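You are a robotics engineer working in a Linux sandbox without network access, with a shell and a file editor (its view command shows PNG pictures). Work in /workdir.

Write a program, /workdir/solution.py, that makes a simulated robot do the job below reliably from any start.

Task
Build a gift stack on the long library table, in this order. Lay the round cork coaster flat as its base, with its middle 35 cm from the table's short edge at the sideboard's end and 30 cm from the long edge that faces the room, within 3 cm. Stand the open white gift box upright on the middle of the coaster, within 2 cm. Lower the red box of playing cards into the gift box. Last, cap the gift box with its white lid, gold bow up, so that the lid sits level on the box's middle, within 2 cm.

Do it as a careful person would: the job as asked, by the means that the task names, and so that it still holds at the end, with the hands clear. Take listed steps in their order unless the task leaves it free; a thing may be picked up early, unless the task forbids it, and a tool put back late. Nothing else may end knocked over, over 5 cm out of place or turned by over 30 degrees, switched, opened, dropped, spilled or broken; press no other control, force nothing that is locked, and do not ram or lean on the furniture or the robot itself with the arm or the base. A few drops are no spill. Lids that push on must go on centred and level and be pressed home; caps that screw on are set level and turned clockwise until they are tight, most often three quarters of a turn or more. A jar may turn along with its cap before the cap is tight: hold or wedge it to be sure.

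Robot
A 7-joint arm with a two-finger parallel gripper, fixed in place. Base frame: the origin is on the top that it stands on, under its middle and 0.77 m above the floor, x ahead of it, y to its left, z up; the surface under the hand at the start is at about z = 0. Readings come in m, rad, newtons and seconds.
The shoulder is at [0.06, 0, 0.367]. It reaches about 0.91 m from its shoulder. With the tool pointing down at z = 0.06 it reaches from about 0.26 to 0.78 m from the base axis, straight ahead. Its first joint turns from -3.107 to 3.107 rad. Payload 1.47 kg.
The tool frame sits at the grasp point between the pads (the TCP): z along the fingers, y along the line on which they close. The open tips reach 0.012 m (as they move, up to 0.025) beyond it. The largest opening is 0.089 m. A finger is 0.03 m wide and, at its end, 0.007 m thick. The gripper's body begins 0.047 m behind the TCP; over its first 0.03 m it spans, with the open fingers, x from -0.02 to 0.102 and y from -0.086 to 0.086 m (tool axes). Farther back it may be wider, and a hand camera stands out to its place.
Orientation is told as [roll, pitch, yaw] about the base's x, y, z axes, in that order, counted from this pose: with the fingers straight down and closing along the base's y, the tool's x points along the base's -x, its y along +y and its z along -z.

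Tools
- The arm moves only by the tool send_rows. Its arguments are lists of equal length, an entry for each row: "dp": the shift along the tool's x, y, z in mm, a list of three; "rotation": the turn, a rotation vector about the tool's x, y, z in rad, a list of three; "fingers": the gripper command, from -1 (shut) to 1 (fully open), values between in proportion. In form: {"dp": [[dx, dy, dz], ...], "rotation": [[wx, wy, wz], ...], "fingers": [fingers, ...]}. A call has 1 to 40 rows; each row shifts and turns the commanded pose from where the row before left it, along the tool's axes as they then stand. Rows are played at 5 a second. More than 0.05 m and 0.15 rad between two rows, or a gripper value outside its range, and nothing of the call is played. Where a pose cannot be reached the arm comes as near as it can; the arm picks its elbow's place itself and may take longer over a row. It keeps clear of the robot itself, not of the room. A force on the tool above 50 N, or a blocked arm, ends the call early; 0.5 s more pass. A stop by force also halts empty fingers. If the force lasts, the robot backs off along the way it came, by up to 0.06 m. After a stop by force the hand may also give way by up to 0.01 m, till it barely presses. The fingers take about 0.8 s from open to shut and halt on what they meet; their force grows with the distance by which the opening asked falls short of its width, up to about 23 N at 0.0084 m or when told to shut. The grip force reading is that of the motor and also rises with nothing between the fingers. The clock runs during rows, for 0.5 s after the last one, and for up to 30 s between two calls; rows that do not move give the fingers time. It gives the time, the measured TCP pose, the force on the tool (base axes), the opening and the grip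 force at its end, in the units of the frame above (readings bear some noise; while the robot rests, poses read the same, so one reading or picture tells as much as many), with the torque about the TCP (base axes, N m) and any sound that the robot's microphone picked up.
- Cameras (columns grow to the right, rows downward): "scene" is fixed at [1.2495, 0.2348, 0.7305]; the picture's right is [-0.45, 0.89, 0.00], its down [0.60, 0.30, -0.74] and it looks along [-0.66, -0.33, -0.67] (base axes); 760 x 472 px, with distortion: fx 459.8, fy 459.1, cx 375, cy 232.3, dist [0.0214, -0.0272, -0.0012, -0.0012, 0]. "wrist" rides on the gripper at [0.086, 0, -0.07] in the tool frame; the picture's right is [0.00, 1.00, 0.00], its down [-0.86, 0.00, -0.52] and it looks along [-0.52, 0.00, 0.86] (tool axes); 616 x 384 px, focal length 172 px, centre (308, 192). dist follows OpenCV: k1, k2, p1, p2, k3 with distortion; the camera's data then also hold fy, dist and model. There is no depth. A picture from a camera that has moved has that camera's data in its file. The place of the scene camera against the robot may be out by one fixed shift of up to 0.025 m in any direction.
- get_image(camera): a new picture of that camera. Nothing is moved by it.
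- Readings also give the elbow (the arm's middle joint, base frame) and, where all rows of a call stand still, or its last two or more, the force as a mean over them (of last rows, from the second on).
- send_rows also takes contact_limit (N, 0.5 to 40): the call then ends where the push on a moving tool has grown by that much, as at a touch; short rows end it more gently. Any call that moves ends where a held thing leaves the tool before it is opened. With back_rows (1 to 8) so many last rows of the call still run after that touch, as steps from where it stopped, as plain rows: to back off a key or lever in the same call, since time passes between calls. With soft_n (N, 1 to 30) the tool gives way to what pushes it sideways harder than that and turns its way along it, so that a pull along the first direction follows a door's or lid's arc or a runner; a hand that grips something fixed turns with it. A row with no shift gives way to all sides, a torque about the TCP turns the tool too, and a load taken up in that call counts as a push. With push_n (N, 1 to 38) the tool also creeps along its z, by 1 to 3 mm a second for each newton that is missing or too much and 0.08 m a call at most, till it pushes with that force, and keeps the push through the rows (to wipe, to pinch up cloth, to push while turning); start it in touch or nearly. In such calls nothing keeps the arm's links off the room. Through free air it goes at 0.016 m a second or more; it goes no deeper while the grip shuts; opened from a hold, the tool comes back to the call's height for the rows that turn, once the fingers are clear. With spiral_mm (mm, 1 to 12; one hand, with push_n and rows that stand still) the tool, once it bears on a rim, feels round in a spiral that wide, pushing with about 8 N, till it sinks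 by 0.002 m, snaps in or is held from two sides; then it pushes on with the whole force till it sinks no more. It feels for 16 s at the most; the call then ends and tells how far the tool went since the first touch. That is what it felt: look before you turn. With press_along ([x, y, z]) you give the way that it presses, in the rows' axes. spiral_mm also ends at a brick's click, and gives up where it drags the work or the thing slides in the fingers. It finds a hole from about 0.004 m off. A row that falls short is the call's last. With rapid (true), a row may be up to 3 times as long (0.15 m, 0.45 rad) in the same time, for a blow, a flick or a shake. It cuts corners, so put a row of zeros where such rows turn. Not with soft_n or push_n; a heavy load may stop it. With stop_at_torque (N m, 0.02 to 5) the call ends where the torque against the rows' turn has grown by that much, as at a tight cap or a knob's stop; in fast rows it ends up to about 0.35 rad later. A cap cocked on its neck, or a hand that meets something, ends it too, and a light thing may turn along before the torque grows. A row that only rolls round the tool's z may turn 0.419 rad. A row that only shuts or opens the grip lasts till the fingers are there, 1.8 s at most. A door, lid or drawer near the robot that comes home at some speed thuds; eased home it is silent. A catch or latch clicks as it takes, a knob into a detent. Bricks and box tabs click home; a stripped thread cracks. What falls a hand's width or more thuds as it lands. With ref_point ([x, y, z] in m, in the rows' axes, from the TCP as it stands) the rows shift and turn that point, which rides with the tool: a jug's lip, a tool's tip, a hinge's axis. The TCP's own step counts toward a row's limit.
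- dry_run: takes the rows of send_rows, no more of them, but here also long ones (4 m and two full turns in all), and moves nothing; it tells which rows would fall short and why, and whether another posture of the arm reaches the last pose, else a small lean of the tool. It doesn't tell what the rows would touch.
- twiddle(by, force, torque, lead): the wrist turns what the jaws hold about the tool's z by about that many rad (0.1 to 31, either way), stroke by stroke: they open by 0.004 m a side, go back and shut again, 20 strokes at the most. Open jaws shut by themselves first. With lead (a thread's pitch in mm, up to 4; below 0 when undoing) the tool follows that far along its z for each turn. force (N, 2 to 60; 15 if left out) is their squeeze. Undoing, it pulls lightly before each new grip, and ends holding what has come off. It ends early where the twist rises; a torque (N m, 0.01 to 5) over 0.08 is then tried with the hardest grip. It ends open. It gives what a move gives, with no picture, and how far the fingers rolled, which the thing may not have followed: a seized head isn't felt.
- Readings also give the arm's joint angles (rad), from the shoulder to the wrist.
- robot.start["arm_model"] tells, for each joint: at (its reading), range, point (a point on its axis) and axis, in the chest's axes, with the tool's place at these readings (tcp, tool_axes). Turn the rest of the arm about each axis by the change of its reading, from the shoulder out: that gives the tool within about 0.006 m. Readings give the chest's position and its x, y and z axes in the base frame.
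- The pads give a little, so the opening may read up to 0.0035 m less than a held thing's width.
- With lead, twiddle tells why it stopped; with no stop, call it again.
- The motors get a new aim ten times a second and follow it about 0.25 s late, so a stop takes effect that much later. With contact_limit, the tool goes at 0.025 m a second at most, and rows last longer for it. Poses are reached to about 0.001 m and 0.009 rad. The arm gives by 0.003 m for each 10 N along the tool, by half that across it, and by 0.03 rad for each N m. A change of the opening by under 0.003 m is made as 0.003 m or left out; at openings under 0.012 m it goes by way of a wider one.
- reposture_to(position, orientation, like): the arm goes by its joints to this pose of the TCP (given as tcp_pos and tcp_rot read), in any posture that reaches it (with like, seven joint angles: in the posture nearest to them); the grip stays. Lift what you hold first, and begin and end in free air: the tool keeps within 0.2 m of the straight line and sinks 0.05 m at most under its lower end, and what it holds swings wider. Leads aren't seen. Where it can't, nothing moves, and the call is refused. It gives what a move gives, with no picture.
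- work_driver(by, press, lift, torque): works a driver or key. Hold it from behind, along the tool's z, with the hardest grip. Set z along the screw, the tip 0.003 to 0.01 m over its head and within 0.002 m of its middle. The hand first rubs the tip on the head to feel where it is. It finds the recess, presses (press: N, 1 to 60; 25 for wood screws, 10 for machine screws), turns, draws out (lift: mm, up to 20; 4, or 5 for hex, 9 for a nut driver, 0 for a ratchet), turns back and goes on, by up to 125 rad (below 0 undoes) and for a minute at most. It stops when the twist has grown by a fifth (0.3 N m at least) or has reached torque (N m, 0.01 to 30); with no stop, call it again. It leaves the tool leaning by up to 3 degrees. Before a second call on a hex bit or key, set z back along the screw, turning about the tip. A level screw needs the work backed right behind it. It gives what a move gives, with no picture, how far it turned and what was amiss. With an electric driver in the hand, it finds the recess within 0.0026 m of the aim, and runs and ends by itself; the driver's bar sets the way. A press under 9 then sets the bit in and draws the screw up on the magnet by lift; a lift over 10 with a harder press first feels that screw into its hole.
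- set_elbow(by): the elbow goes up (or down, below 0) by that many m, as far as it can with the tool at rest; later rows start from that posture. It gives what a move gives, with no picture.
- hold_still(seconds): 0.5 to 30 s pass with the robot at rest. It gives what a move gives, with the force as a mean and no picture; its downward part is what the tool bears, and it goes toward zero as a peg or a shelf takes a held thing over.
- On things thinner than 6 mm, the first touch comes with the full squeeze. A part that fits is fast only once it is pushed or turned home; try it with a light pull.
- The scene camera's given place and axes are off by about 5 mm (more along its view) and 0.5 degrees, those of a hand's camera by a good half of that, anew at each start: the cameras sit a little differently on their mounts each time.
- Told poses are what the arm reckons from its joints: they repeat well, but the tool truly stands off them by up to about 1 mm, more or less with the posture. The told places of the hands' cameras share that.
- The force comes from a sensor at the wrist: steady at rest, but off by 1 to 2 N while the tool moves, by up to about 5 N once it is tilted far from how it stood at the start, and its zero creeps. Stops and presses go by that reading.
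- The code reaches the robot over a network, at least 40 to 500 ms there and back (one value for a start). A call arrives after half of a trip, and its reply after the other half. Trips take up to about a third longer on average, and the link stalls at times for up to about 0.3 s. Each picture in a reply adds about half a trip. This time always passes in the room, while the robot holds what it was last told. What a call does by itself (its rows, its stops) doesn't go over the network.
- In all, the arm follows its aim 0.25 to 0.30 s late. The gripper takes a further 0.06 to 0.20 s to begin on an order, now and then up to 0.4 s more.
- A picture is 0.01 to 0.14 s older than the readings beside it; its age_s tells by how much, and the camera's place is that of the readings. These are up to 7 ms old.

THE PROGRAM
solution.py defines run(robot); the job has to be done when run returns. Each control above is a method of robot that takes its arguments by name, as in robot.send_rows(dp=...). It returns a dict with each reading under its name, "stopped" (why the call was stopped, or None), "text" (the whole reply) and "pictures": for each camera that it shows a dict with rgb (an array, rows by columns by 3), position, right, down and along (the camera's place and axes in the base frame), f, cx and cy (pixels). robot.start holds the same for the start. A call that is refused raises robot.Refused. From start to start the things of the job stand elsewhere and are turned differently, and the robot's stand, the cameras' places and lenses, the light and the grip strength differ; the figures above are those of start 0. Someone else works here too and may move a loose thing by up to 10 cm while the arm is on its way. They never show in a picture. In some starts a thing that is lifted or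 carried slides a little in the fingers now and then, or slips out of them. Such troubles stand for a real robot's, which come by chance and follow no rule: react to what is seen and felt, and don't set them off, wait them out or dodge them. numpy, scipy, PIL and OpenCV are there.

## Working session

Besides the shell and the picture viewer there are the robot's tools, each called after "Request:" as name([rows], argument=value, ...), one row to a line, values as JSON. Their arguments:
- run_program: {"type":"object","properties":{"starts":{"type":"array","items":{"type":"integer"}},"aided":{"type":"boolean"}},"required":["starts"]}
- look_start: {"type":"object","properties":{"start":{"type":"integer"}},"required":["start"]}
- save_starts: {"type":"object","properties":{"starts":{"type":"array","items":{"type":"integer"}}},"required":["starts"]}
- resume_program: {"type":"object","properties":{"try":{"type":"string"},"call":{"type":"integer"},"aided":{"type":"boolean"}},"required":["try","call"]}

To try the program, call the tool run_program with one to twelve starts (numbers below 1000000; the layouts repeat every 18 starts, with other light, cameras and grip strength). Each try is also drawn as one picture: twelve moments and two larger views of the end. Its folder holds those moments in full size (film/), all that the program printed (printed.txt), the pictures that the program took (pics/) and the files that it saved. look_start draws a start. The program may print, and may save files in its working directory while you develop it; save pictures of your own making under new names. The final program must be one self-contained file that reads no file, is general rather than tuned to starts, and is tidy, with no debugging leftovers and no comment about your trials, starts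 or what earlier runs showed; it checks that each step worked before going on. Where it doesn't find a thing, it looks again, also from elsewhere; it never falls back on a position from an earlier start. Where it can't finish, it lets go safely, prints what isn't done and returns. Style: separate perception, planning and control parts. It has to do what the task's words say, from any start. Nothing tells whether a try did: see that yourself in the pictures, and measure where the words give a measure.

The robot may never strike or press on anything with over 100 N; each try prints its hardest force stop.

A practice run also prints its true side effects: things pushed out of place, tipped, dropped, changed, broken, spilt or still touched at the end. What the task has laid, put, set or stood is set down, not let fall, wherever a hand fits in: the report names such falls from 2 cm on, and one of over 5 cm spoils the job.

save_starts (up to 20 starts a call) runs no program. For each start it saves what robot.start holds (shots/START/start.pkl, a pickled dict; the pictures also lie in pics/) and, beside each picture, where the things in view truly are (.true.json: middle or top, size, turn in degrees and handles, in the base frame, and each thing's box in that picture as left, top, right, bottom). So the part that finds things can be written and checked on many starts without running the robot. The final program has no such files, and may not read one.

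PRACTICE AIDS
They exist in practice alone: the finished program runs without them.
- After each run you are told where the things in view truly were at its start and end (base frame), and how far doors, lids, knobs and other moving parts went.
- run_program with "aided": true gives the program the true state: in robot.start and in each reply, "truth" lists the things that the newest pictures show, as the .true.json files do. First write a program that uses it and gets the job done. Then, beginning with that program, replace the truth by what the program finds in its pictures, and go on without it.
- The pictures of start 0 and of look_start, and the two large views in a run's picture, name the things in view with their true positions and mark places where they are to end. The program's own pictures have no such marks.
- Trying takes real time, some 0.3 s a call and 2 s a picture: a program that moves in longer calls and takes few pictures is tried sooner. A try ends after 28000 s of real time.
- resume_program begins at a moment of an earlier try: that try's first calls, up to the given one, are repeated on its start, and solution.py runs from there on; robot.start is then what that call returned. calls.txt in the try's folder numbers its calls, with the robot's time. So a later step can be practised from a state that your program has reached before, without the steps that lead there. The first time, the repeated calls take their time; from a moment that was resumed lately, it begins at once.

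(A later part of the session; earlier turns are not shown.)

View /tmp/m_scene0.png

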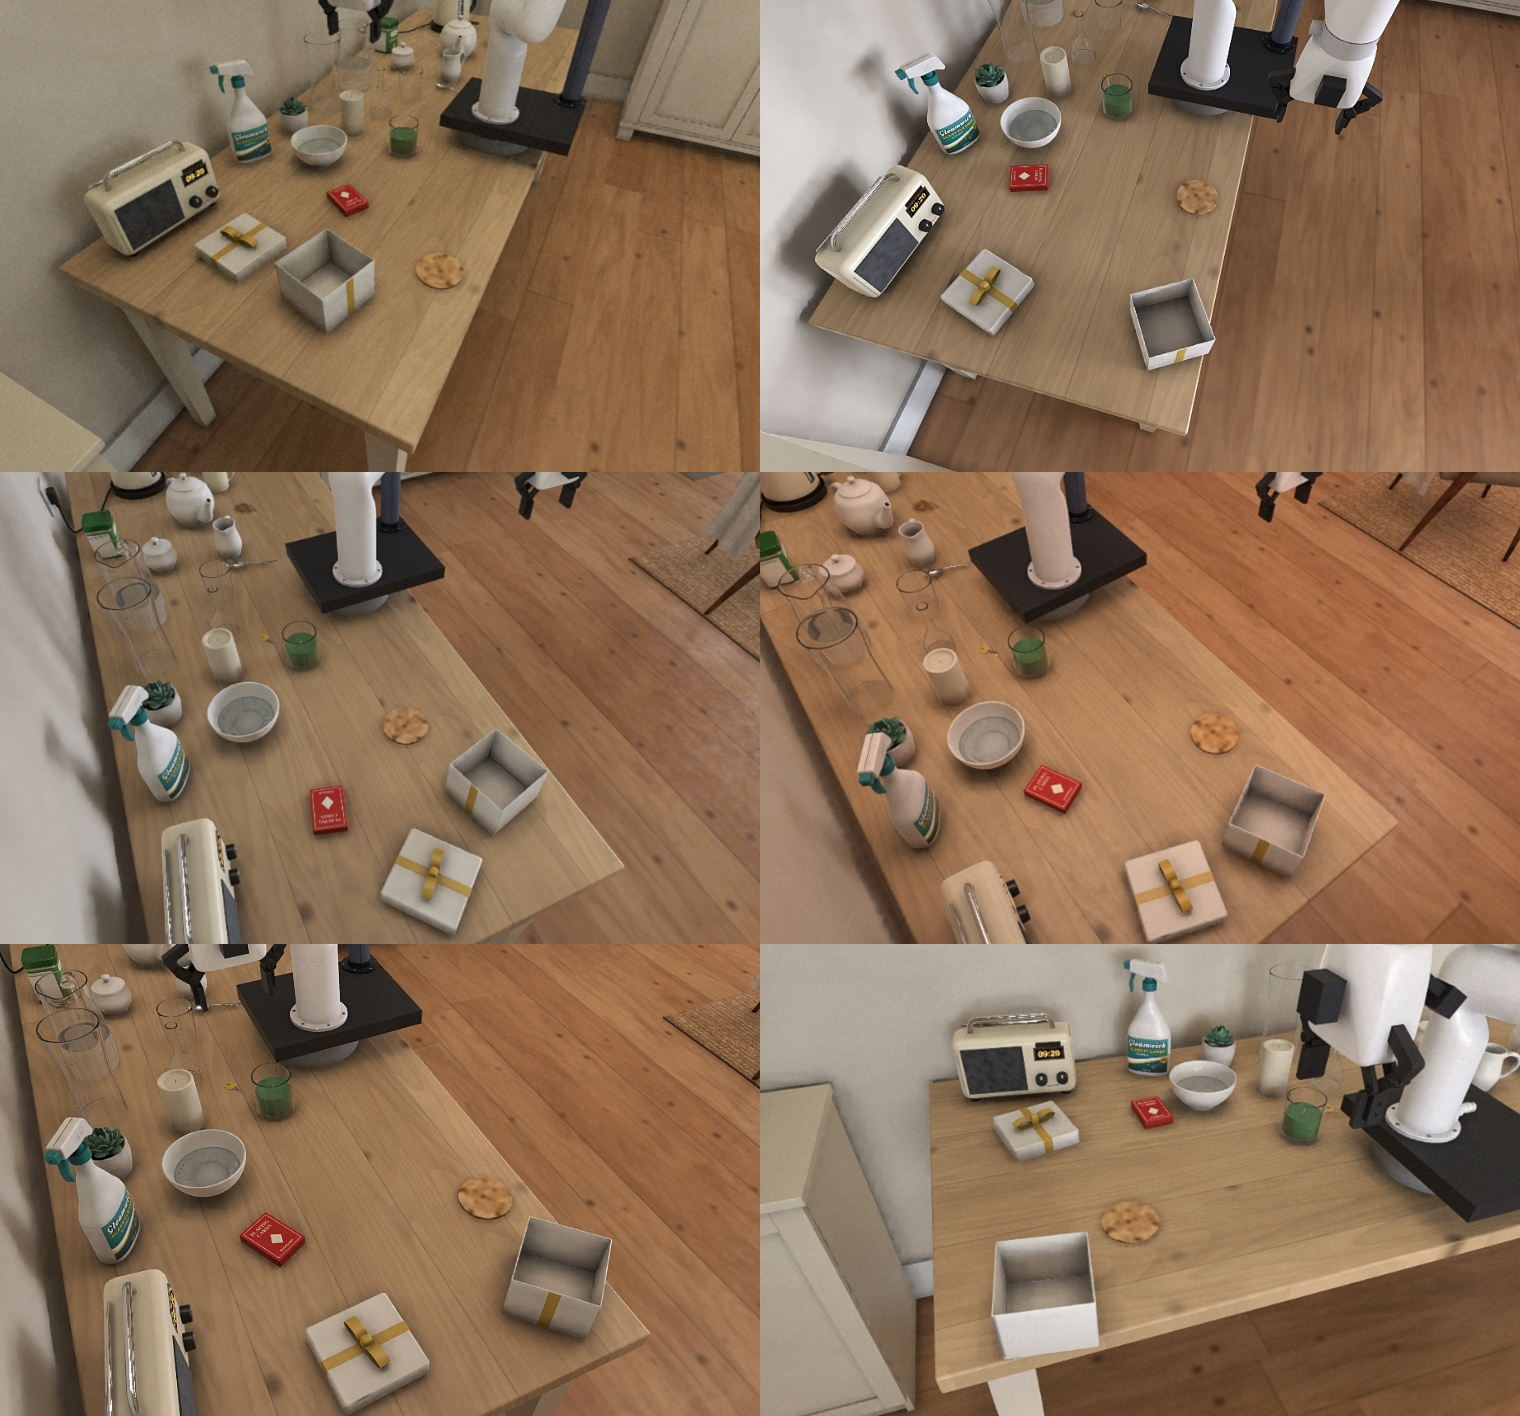

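View /tmp/m_scene1.png

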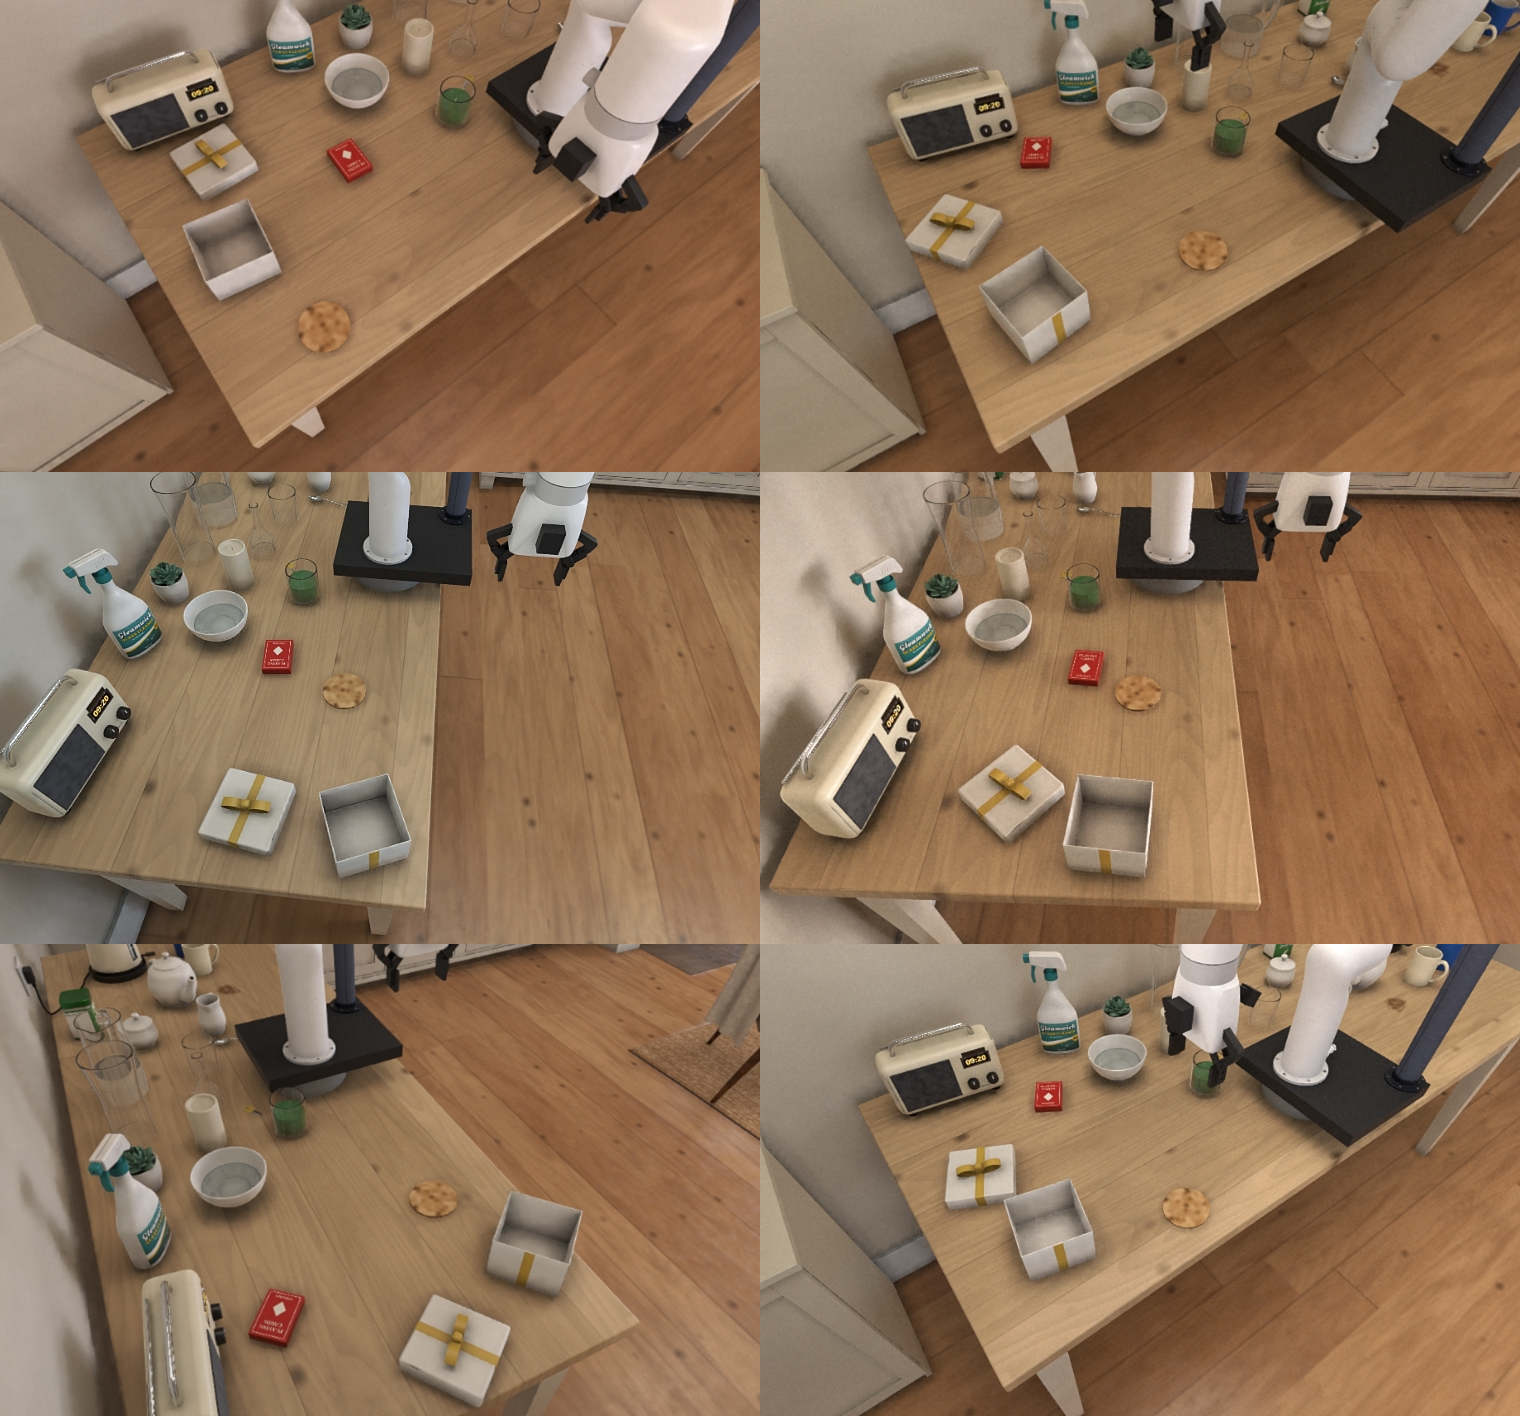

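View /tmp/m_scene2.png

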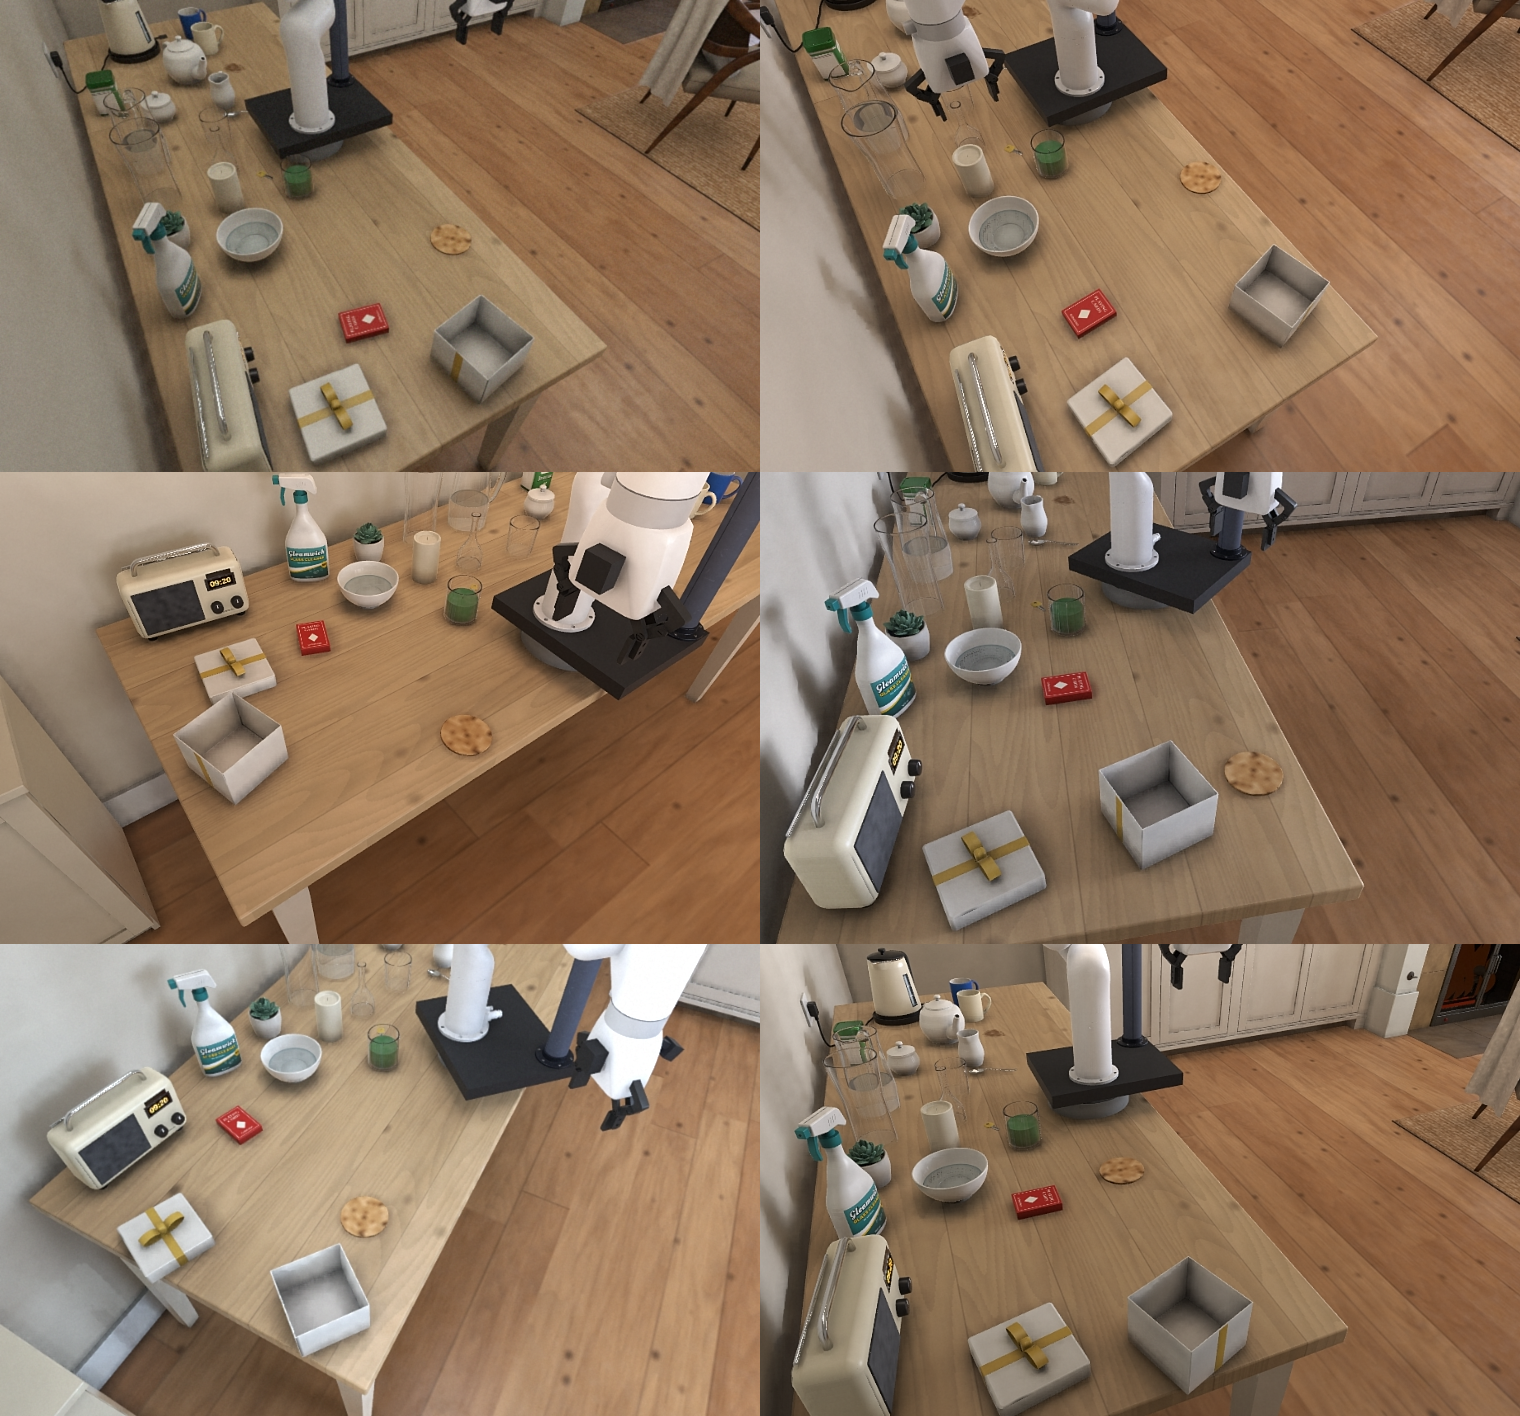

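View /tmp/m_wrist2.png

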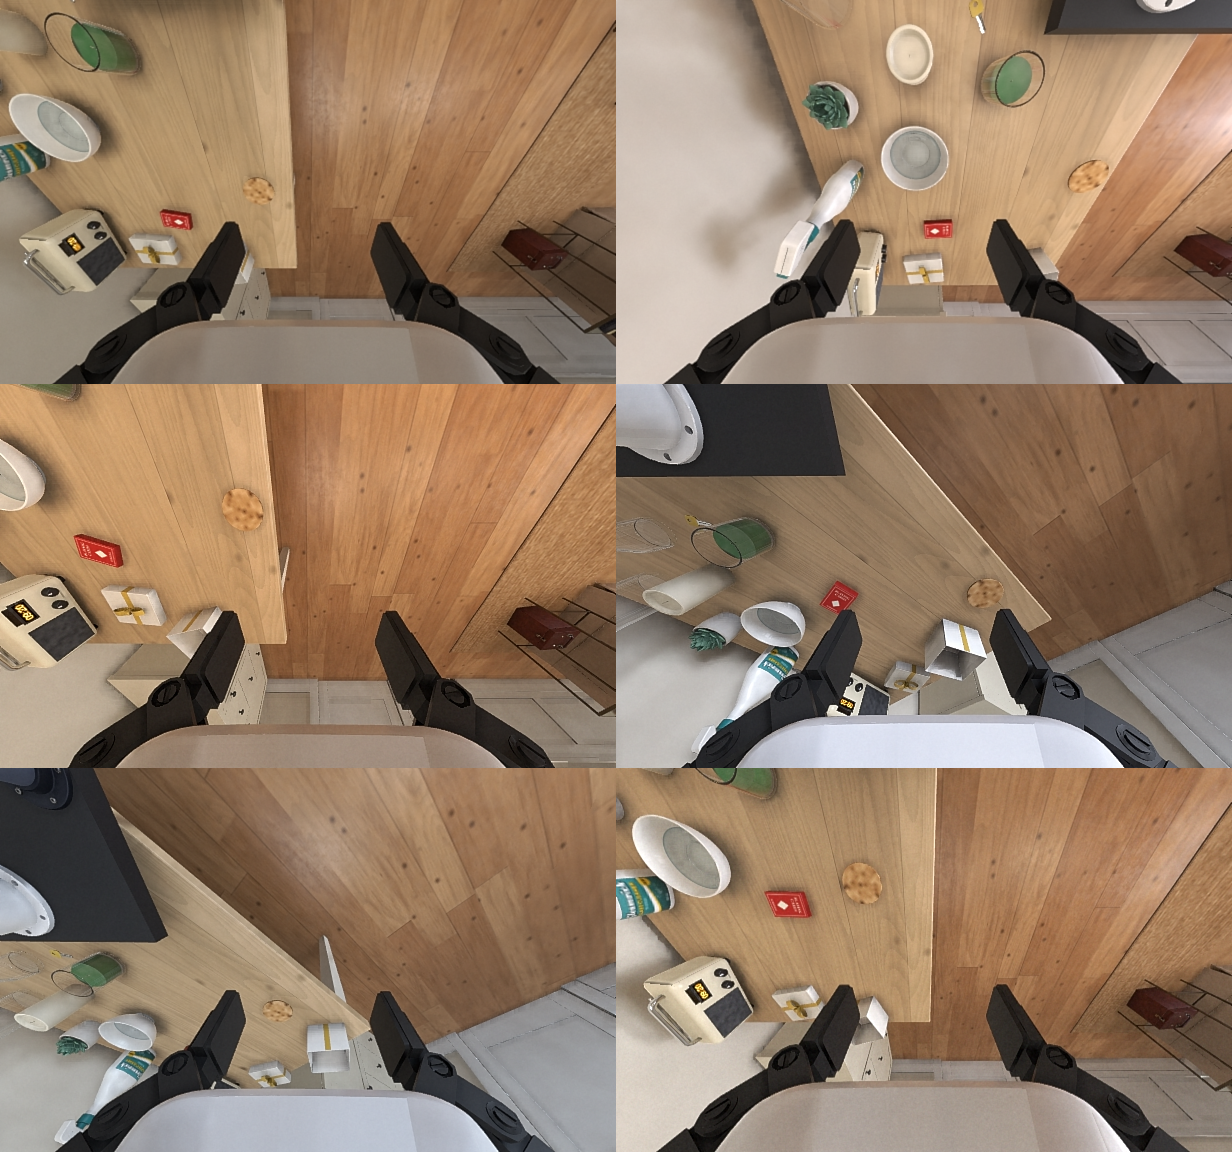

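```bash
cd /workdir; python3 -c "
import pickle,json,numpy as np
for s in range(18):
    d=pickle.load(open(f'shots/{s}/start.pkl','rb'))
    print(s,d['tcp_pos'],d['joint angles'], d['pictures']['scene']['rgb'].shape, d['pictures']['scene']['dist'])
"
python3 -c "
from PIL import Image
im=Image.new('RGB',(1500,1000))
a=Image.open('/workdir/shots/15/pics/000_scene.png').crop((150,250,350,470)).resize((600,660),Image.LANCZOS); im.paste(a,(0,0))
a=Image.open('/workdir/shots/17/pics/000_scene.png').crop((190,290,510,470)).resize((900,506),Image.LANCZOS); im.paste(a,(600,0))
a=Image.open('/workdir/shots/5/pics/000_scene.png').crop((200,130,400,230)).resize((900,450),Image.LANCZOS); im.paste(a,(600,510))
a=Image.open('/workdir/start0/pics/000_scene.png').crop((320,230,620,310)).resize((600,160),Image.LANCZOS); im.paste(a,(0,700))
im.save('/tmp/z.png')
"
```

```text
0 [0.3895, -0.2501, 0.3788] [-0.784, -0.216, 0.122, 2.119, 0.028, 1.237, 2.468] (472, 760, 3) [ 0.0214 -0.0272 -0.0012 -0.0012  0.    ]
1 [0.4096, 0.2154, 0.3639] [0.881, -0.23, -0.302, 2.164, -0.073, 1.197, -2.527] (472, 760, 3) [ 0.0214 -0.0272 -0.0012 -0.0012  0.    ]
2 [0.3705, 0.2774, 0.3837] [0.668, -0.209, 0.056, 2.1, 0.012, 1.251, -2.423] (472, 760, 3) [ 0.0214 -0.0272 -0.0012 -0.0012  0.    ]
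3 [0.4176, 0.3327, 0.3392] [0.625, 0.056, 0.127, 1.941, -0.009, 1.145, -2.388] (472, 760, 3) [ 0.0214 -0.0272 -0.0012 -0.0012  0.    ]
4 [0.3958, -0.24, 0.4062] [-0.799, -0.23, 0.161, 2.053, 0.035, 1.314, 2.491] (472, 760, 3) [ 0.0214 -0.0272 -0.0012 -0.0012  0.    ]
5 [0.4733, 0.2466, 0.3812] [0.426, 0.012, 0.112, 1.871, -0.002, 1.26, -2.602] (472, 760, 3) [ 0.0214 -0.0272 -0.0012 -0.0012  0.    ]
6 [0.3982, 0.2357, 0.3664] [0.789, -0.218, -0.166, 2.154, -0.038, 1.203, -2.501] (472, 760, 3) [ 0.0214 -0.0272 -0.0012 -0.0012  0.    ]
7 [0.4502, -0.1048, 0.3945] [-0.771, -0.281, 0.45, 2.107, 0.126, 1.295, 2.77] (472, 760, 3) [ 0.0214 -0.0272 -0.0012 -0.0012  0.    ]
8 [0.4129, 0.2697, 0.3464] [0.552, -0.096, 0.098, 2.093, 0.01, 1.145, -2.498] (472, 760, 3) [ 0.0214 -0.0272 -0.0012 -0.0012  0.    ]
9 [0.4154, 0.2028, 0.3417] [1.042, -0.236, -0.485, 2.217, -0.12, 1.14, -2.52] (472, 760, 3) [ 0.0214 -0.0272 -0.0012 -0.0012  0.    ]
10 [0.3769, 0.1066, 0.4039] [1.154, -0.644, -0.621, 2.269, -0.361, 1.429, -2.454] (472, 760, 3) [ 0.0214 -0.0272 -0.0012 -0.0012  0.    ]
11 [0.459, 0.0561, 0.3404] [1.567, -0.752, -1.143, 2.196, -0.686, 1.374, -2.428] (472, 760, 3) [ 0.0214 -0.0272 -0.0012 -0.0012  0.    ]
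12 [0.3535, 0.2984, 0.4047] [0.733, -0.204, 0.056, 2.035, 0.012, 1.312, -2.356] (472, 760, 3) [ 0.0214 -0.0272 -0.0012 -0.0012  0.    ]
13 [0.2955, -0.3209, 0.3572] [-1.038, -0.262, 0.093, 2.224, 0.026, 1.175, 2.18] (472, 760, 3) [ 0.0214 -0.0272 -0.0012 -0.0012  0.    ]
14 [0.3935, 0.2436, 0.3825] [0.775, -0.222, -0.131, 2.114, -0.03, 1.246, -2.485] (472, 760, 3) [ 0.0214 -0.0272 -0.0012 -0.0012  0.    ]
15 [0.2216, 0.3419, 0.3184] [0.991, -0.297, 0.127, 2.368, 0.042, 1.07, -2.051] (472, 760, 3) [ 0.0214 -0.0272 -0.0012 -0.0012  0.    ]
16 [0.0803, 0.509, 0.3283] [1.44, 0.133, 0.096, 1.876, -0.014, 1.133, -1.599] (472, 760, 3) [ 0.0214 -0.0272 -0.0012 -0.0012  0.    ]
17 [0.3738, 0.122, 0.4128] [1.288, -0.668, -0.67, 2.232, -0.396, 1.471, -2.368] (472, 760, 3) [ 0.0214 -0.0272 -0.0012 -0.0012  0.    ]
```

View /tmp/z.png

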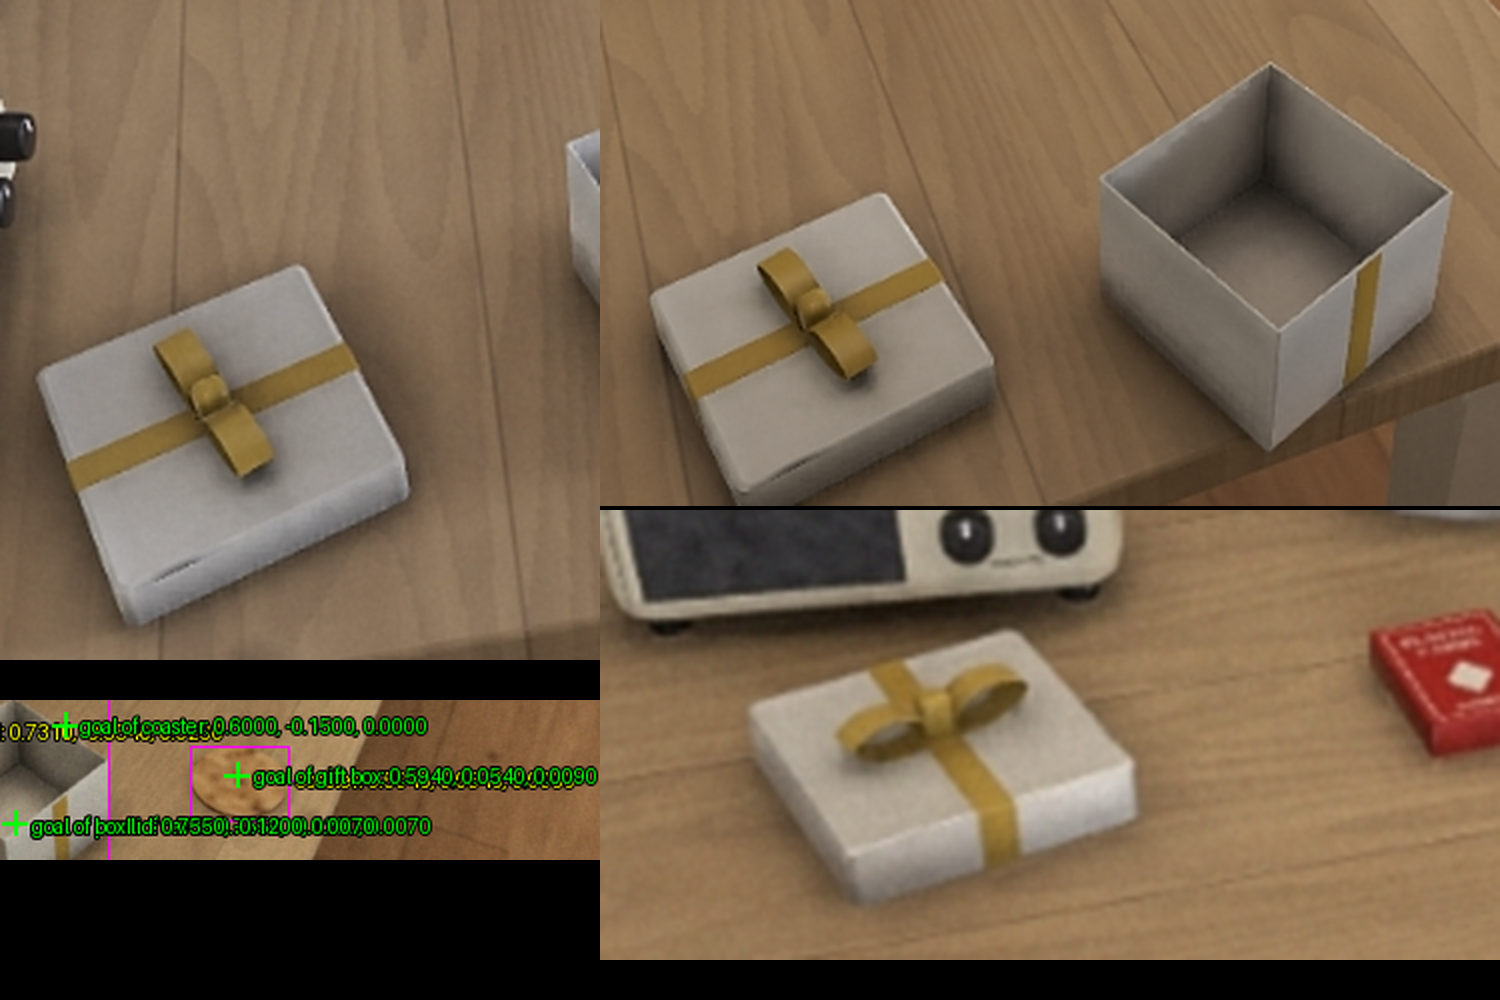

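```bash
mkdir -p /workdir/dev; cd /workdir/dev; cat > explib.py <<'EOF'
import numpy as np, pickle, time, math
from scipy.spatial.transform import Rotation as Rot
np.set_printoptions(precision=4, suppress=True, linewidth=160)
R0 = np.diag([-1.0, 1.0, -1.0])
def rot_of(r): return Rot.from_euler('xyz', r['tcp_rot']).as_matrix() @ R0
def euler_of(R): return Rot.from_matrix(R @ R0.T).as_euler('xyz')
def Rz(a): return Rot.from_euler('z', a).as_matrix()
def tool(heading, lean=0.0):
    """tool x (camera side) points along heading; fingers lean toward heading by lean"""
    x = np.array([np.cos(lean), 0, np.sin(lean)]); z = np.array([np.sin(lean), 0, -np.cos(lean)])
    return Rz(heading) @ np.column_stack([x, np.cross(z, x), z])
class Arm:
    def __init__(s, robot):
        s.r = robot; s.last = robot.start; s.p = np.array(robot.start['tcp_pos']); s.R = rot_of(robot.start); s.f = 1.0
        s.shots = []
    def note(s, r, tag=''):
        s.last = r
        print(tag, 't', r['clock'], 'p', r['tcp_pos'], 'rot', r['tcp_rot'], 'F', r['force'], 'M', r['moment'], 'gap', r['finger_gap'], 'gf', r['gripper_force'], 'q', r['joint angles'], 'stop', r['stopped'], 'pics', list(r.get('pictures') or {}))
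        return r
    def rows(s, p, R, step, turn):
        n = max(1, int(np.ceil(max(np.linalg.norm(p - s.p) / step, np.linalg.norm(Rot.from_matrix(s.R.T @ R).as_rotvec()) / turn))))
        w = Rot.from_matrix(s.R.T @ R).as_rotvec() / n
        dp, rot, Rc = [], [], s.R
        for i in range(n):
            dp.append((Rc.T @ (p - s.p) / n * 1000).tolist()); rot.append(w.tolist()); Rc = Rc @ Rot.from_rotvec(w).as_matrix()
        return dp, rot
    def go(s, p, R=None, f=None, step=0.04, turn=0.14, still=0, tag='go', **kw):
        p = np.array(p, float); R = s.R if R is None else R
        if f is not None: s.f = f
        dp, rot = s.rows(p, R, step, turn)
        dp += [[0, 0, 0]] * still; rot += [[0, 0, 0]] * still
        for i in range(0, len(dp), 40):
            r = s.r.send_rows(dp=dp[i:i+40], rotation=rot[i:i+40], fingers=[s.f] * len(dp[i:i+40]), **kw)
            s.note(r, tag)
            if r['stopped']: break
        if r['stopped']: print(r['text']); s.p = np.array(r['tcp_pos']); s.R = rot_of(r)
        else: s.p, s.R = p, R
        return r
    def grip(s, f, n=2):
        s.f = f
        return s.note(s.r.send_rows(dp=[[0,0,0]]*n, rotation=[[0,0,0]]*n, fingers=[f]*n), 'grip')
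    def repose(s, p, R, like=None):
        kw = dict(like=list(like)) if like is not None else {}
        r = s.r.reposture_to(position=list(map(float, p)), orientation=euler_of(R).tolist(), **kw)
        s.p, s.R = np.array(p, float), R
        return s.note(r, 'repose')
    def shot(s, cam, tag=''):
        r = s.r.get_image(camera=cam)
        s.shots.append(dict(tag=tag, cam=cam, pic=r['pictures'][cam], truth=r.get('truth'), reading={k: v for k, v in s.last.items() if k not in ('pictures', 'truth')}, text=r['text']))
        return r
    def save(s): pickle.dump(s.shots, open('shots.pkl', 'wb'))
def thing(r, name):
    for t in r['truth']:
        if t['name'] == name: return t
EOF
cat > e1.py <<'EOF'
def run(robot):
    a = Arm(robot)
    print(robot.start['truth'])
    print([m for m in dir(robot) if not m.startswith('_')])
    r = a.repose([0.5, -0.15, 0.36], tool(-0.3, 0.5), like=[-0.3, 0.2, 0, 1.8, 0, 1.5, 0])
    print(r['text'], r.keys())
    r = a.shot('wrist', 'survey'); print(r['text'], r.keys())
    r = a.go([0.65, -0.15, 0.36], tool(0, 0.5)); print(r['text'], r.keys())
    a.shot('wrist', 'survey2')
    d = robot.dry_run(dp=[[0,0,300]], rotation=[[0,0,0]], fingers=[1]); print(d)
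    h = math.atan2(0.2348 + 0.02, 1.2495 - 0.72)
    for hd in (h, h + np.pi / 2):
        a.go([0.72, -0.02, 0.27], tool(hd, 0))
        for f in (1, 0.5, -1):
            a.grip(f); a.shot('scene', f'hand {f}'); a.shot('wrist', f'hand {f}')
    for f in (1, 0.75, 0.5, 0, -0.5, -1):
        a.go([0.5, -0.05, 0.04], tool(0, 0), f=f, still=2)
        r = a.go([0.5, -0.05, 0.0], step=0.003, contact_limit=3, tag='touch')
        r = a.note(robot.hold_still(seconds=0.5), 'still')
    a.go([0.5, -0.05, 0.2])
    a.save()
EOF
cat explib.py e1.py > ../solution.py
```

```text
(no output)
```

Request:
run_program(starts=[0], aided=true)

```text
start 0: the program ran to its end; ended at 59 s after 44 calls; force stops 0; side effects: none; picture: runs/002_start0/film.png
truly, at the start (base frame, m): coaster middle [0.594, 0.054, 0.003], turned -3.0 degrees; left part of the library table top [0.67, -0.25, 0.0], turned 0.0 degrees; gift box middle [0.755, -0.12, 0.049], turned -16.0 degrees; pack of cards middle [0.48, -0.232, 0.01], turned -29.0 degrees; box lid middle [0.731, -0.354, 0.026], turned -102.0 degrees; spray bottle trigger middle [0.452, -0.588, 0.225], turned to -0.0 degrees (shut 0.0, open 20.0); water bowl middle [0.35, -0.39, 0.034], turned 180.0 degrees; jar candle middle [0.2, -0.21, 0.045], turned 180.0 degrees; pillar candle middle [0.17, -0.39, 0.06], turned 180.0 degrees; spray bottle middle [0.42, -0.57, 0.135], turned 150.0 degrees
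truly, at the end (base frame, m): coaster middle [0.594, 0.054, 0.003], turned -3.0 degrees; gift box middle [0.755, -0.12, 0.049], turned -16.0 degrees; pack of cards middle [0.48, -0.232, 0.01], turned -29.0 degrees; box lid middle [0.731, -0.354, 0.026], turned -102.0 degrees; jar candle middle [0.2, -0.21, 0.045], turned 180.0 degrees; water bowl middle [0.35, -0.39, 0.034], turned 180.0 degrees
truly, parts that move: spray bottle trigger turns from 0 (shut) to 20 (open) degrees: -0 at the start, -0 to -0 on the way, -0 at the end
, 3.14] F [0.0, -0.3, 0.4] M [0.01, 0.03, 0.01] gap 0.0224 gf 0.1 q [2.295, -0.745, -2.505, 2.222, -1.007, 0.497, 0.6] stop stopped in row 7: the force on the tool changed by as much as was asked; the commanded pose now lies on the row's line, as far along as the tool got pics []
clock: 51.7
tcp_pos: [0.5001, -0.0496, 0.0254]
tcp_rot: [0.0, 0.0, 3.14]
force: [0.0, -0.3, 0.4]
moment: [0.01, 0.03, 0.01]
finger_gap: 0.0224
gripper_force: 0.1
joint angles: [2.295, -0.745, -2.505, 2.222, -1.007, 0.497, 0.6]
elbow: [0.236, -0.1511, 0.5541]
joints allow a turn about the tool's z of: [2.967, -3.84]
chest position: [-0.0001, 0.0, 0.367]
chest axes: [[1.0, 0.0, 0.0], [0.0, 1.0, 0.0], [0.0, 0.0, 1.0]]
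stopped in row 7: the force on the tool changed by as much as was asked; the commanded pose now lies on the row's line, as far along as the tool got
still t 52.9 p [0.5001, -0.0496, 0.0254] rot [0.0, 0.0, 3.141] F [0.2, -0.2, 0.3] M [0.01, 0.04, 0.0] gap 0.0224 gf 0.1 q [2.295, -0.745, -2.505, 2.222, -1.007, 0.497, 0.6] stop None pics []
go t 54.2 p [0.4995, -0.0506, 0.0399] rot [0.0, 0.0, 3.141] F [0.1, -0.1, -0.3] M [0.01, 0.0, -0.01] gap 0.0 gf 16.8 q [2.26, -0.71, -2.463, 2.241, -0.972, 0.518, 0.572] stop None pics []
touch t 56.4 p [0.5, -0.0511, 0.0244] rot [0.0, 0.0, 3.14] F [-0.5, -0.2, 0.5] M [0.0, -0.05, 0.01] gap 0.0 gf 16.8 q [2.288, -0.752, -2.499, 2.22, -1.018, 0.501, 0.604] stop stopped in row 7: the force on the tool changed by as much as was asked; the commanded pose now lies on the row's line, as far along as the tool got pics []
clock: 56.4
tcp_pos: [0.5, -0.0511, 0.0244]
tcp_rot: [0.0, 0.0, 3.14]
force: [-0.5, -0.2, 0.5]
moment: [0.0, -0.05, 0.01]
finger_gap: 0.0
gripper_force: 16.8
joint angles: [2.288, -0.752, -2.499, 2.22, -1.018, 0.501, 0.604]
elbow: [0.2349, -0.153, 0.5519]
joints allow a turn about the tool's z of: [2.967, -3.84]
chest position: [-0.0001, 0.0, 0.367]
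chest axes: [[1.0, 0.0, 0.0], [0.0, 1.0, 0.0], [0.0, 0.0, 1.0]]
stopped in row 7: the force on the tool changed by as much as was asked; the commanded pose now lies on the row's line, as far along as the tool got
still t 57.6 p [0.5, -0.051, 0.0244] rot [0.0, 0.0, 3.141] F [-0.2, -0.3, 0.2] M [0.01, -0.05, 0.0] gap 0.0 gf 16.9 q [2.288, -0.752, -2.499, 2.22, -1.018, 0.501, 0.604] stop None pics []
go t 59.3 p [0.4997, -0.0498, 0.1999] rot [0.0, 0.0, 3.141] F [0.2, -0.6, -0.4] M [0.07, 0.03, 0.0] gap 0.0 gf 17.2 q [1.792, -0.332, -1.885, 2.3, -0.454, 0.787, 0.222] stop None pics []
```

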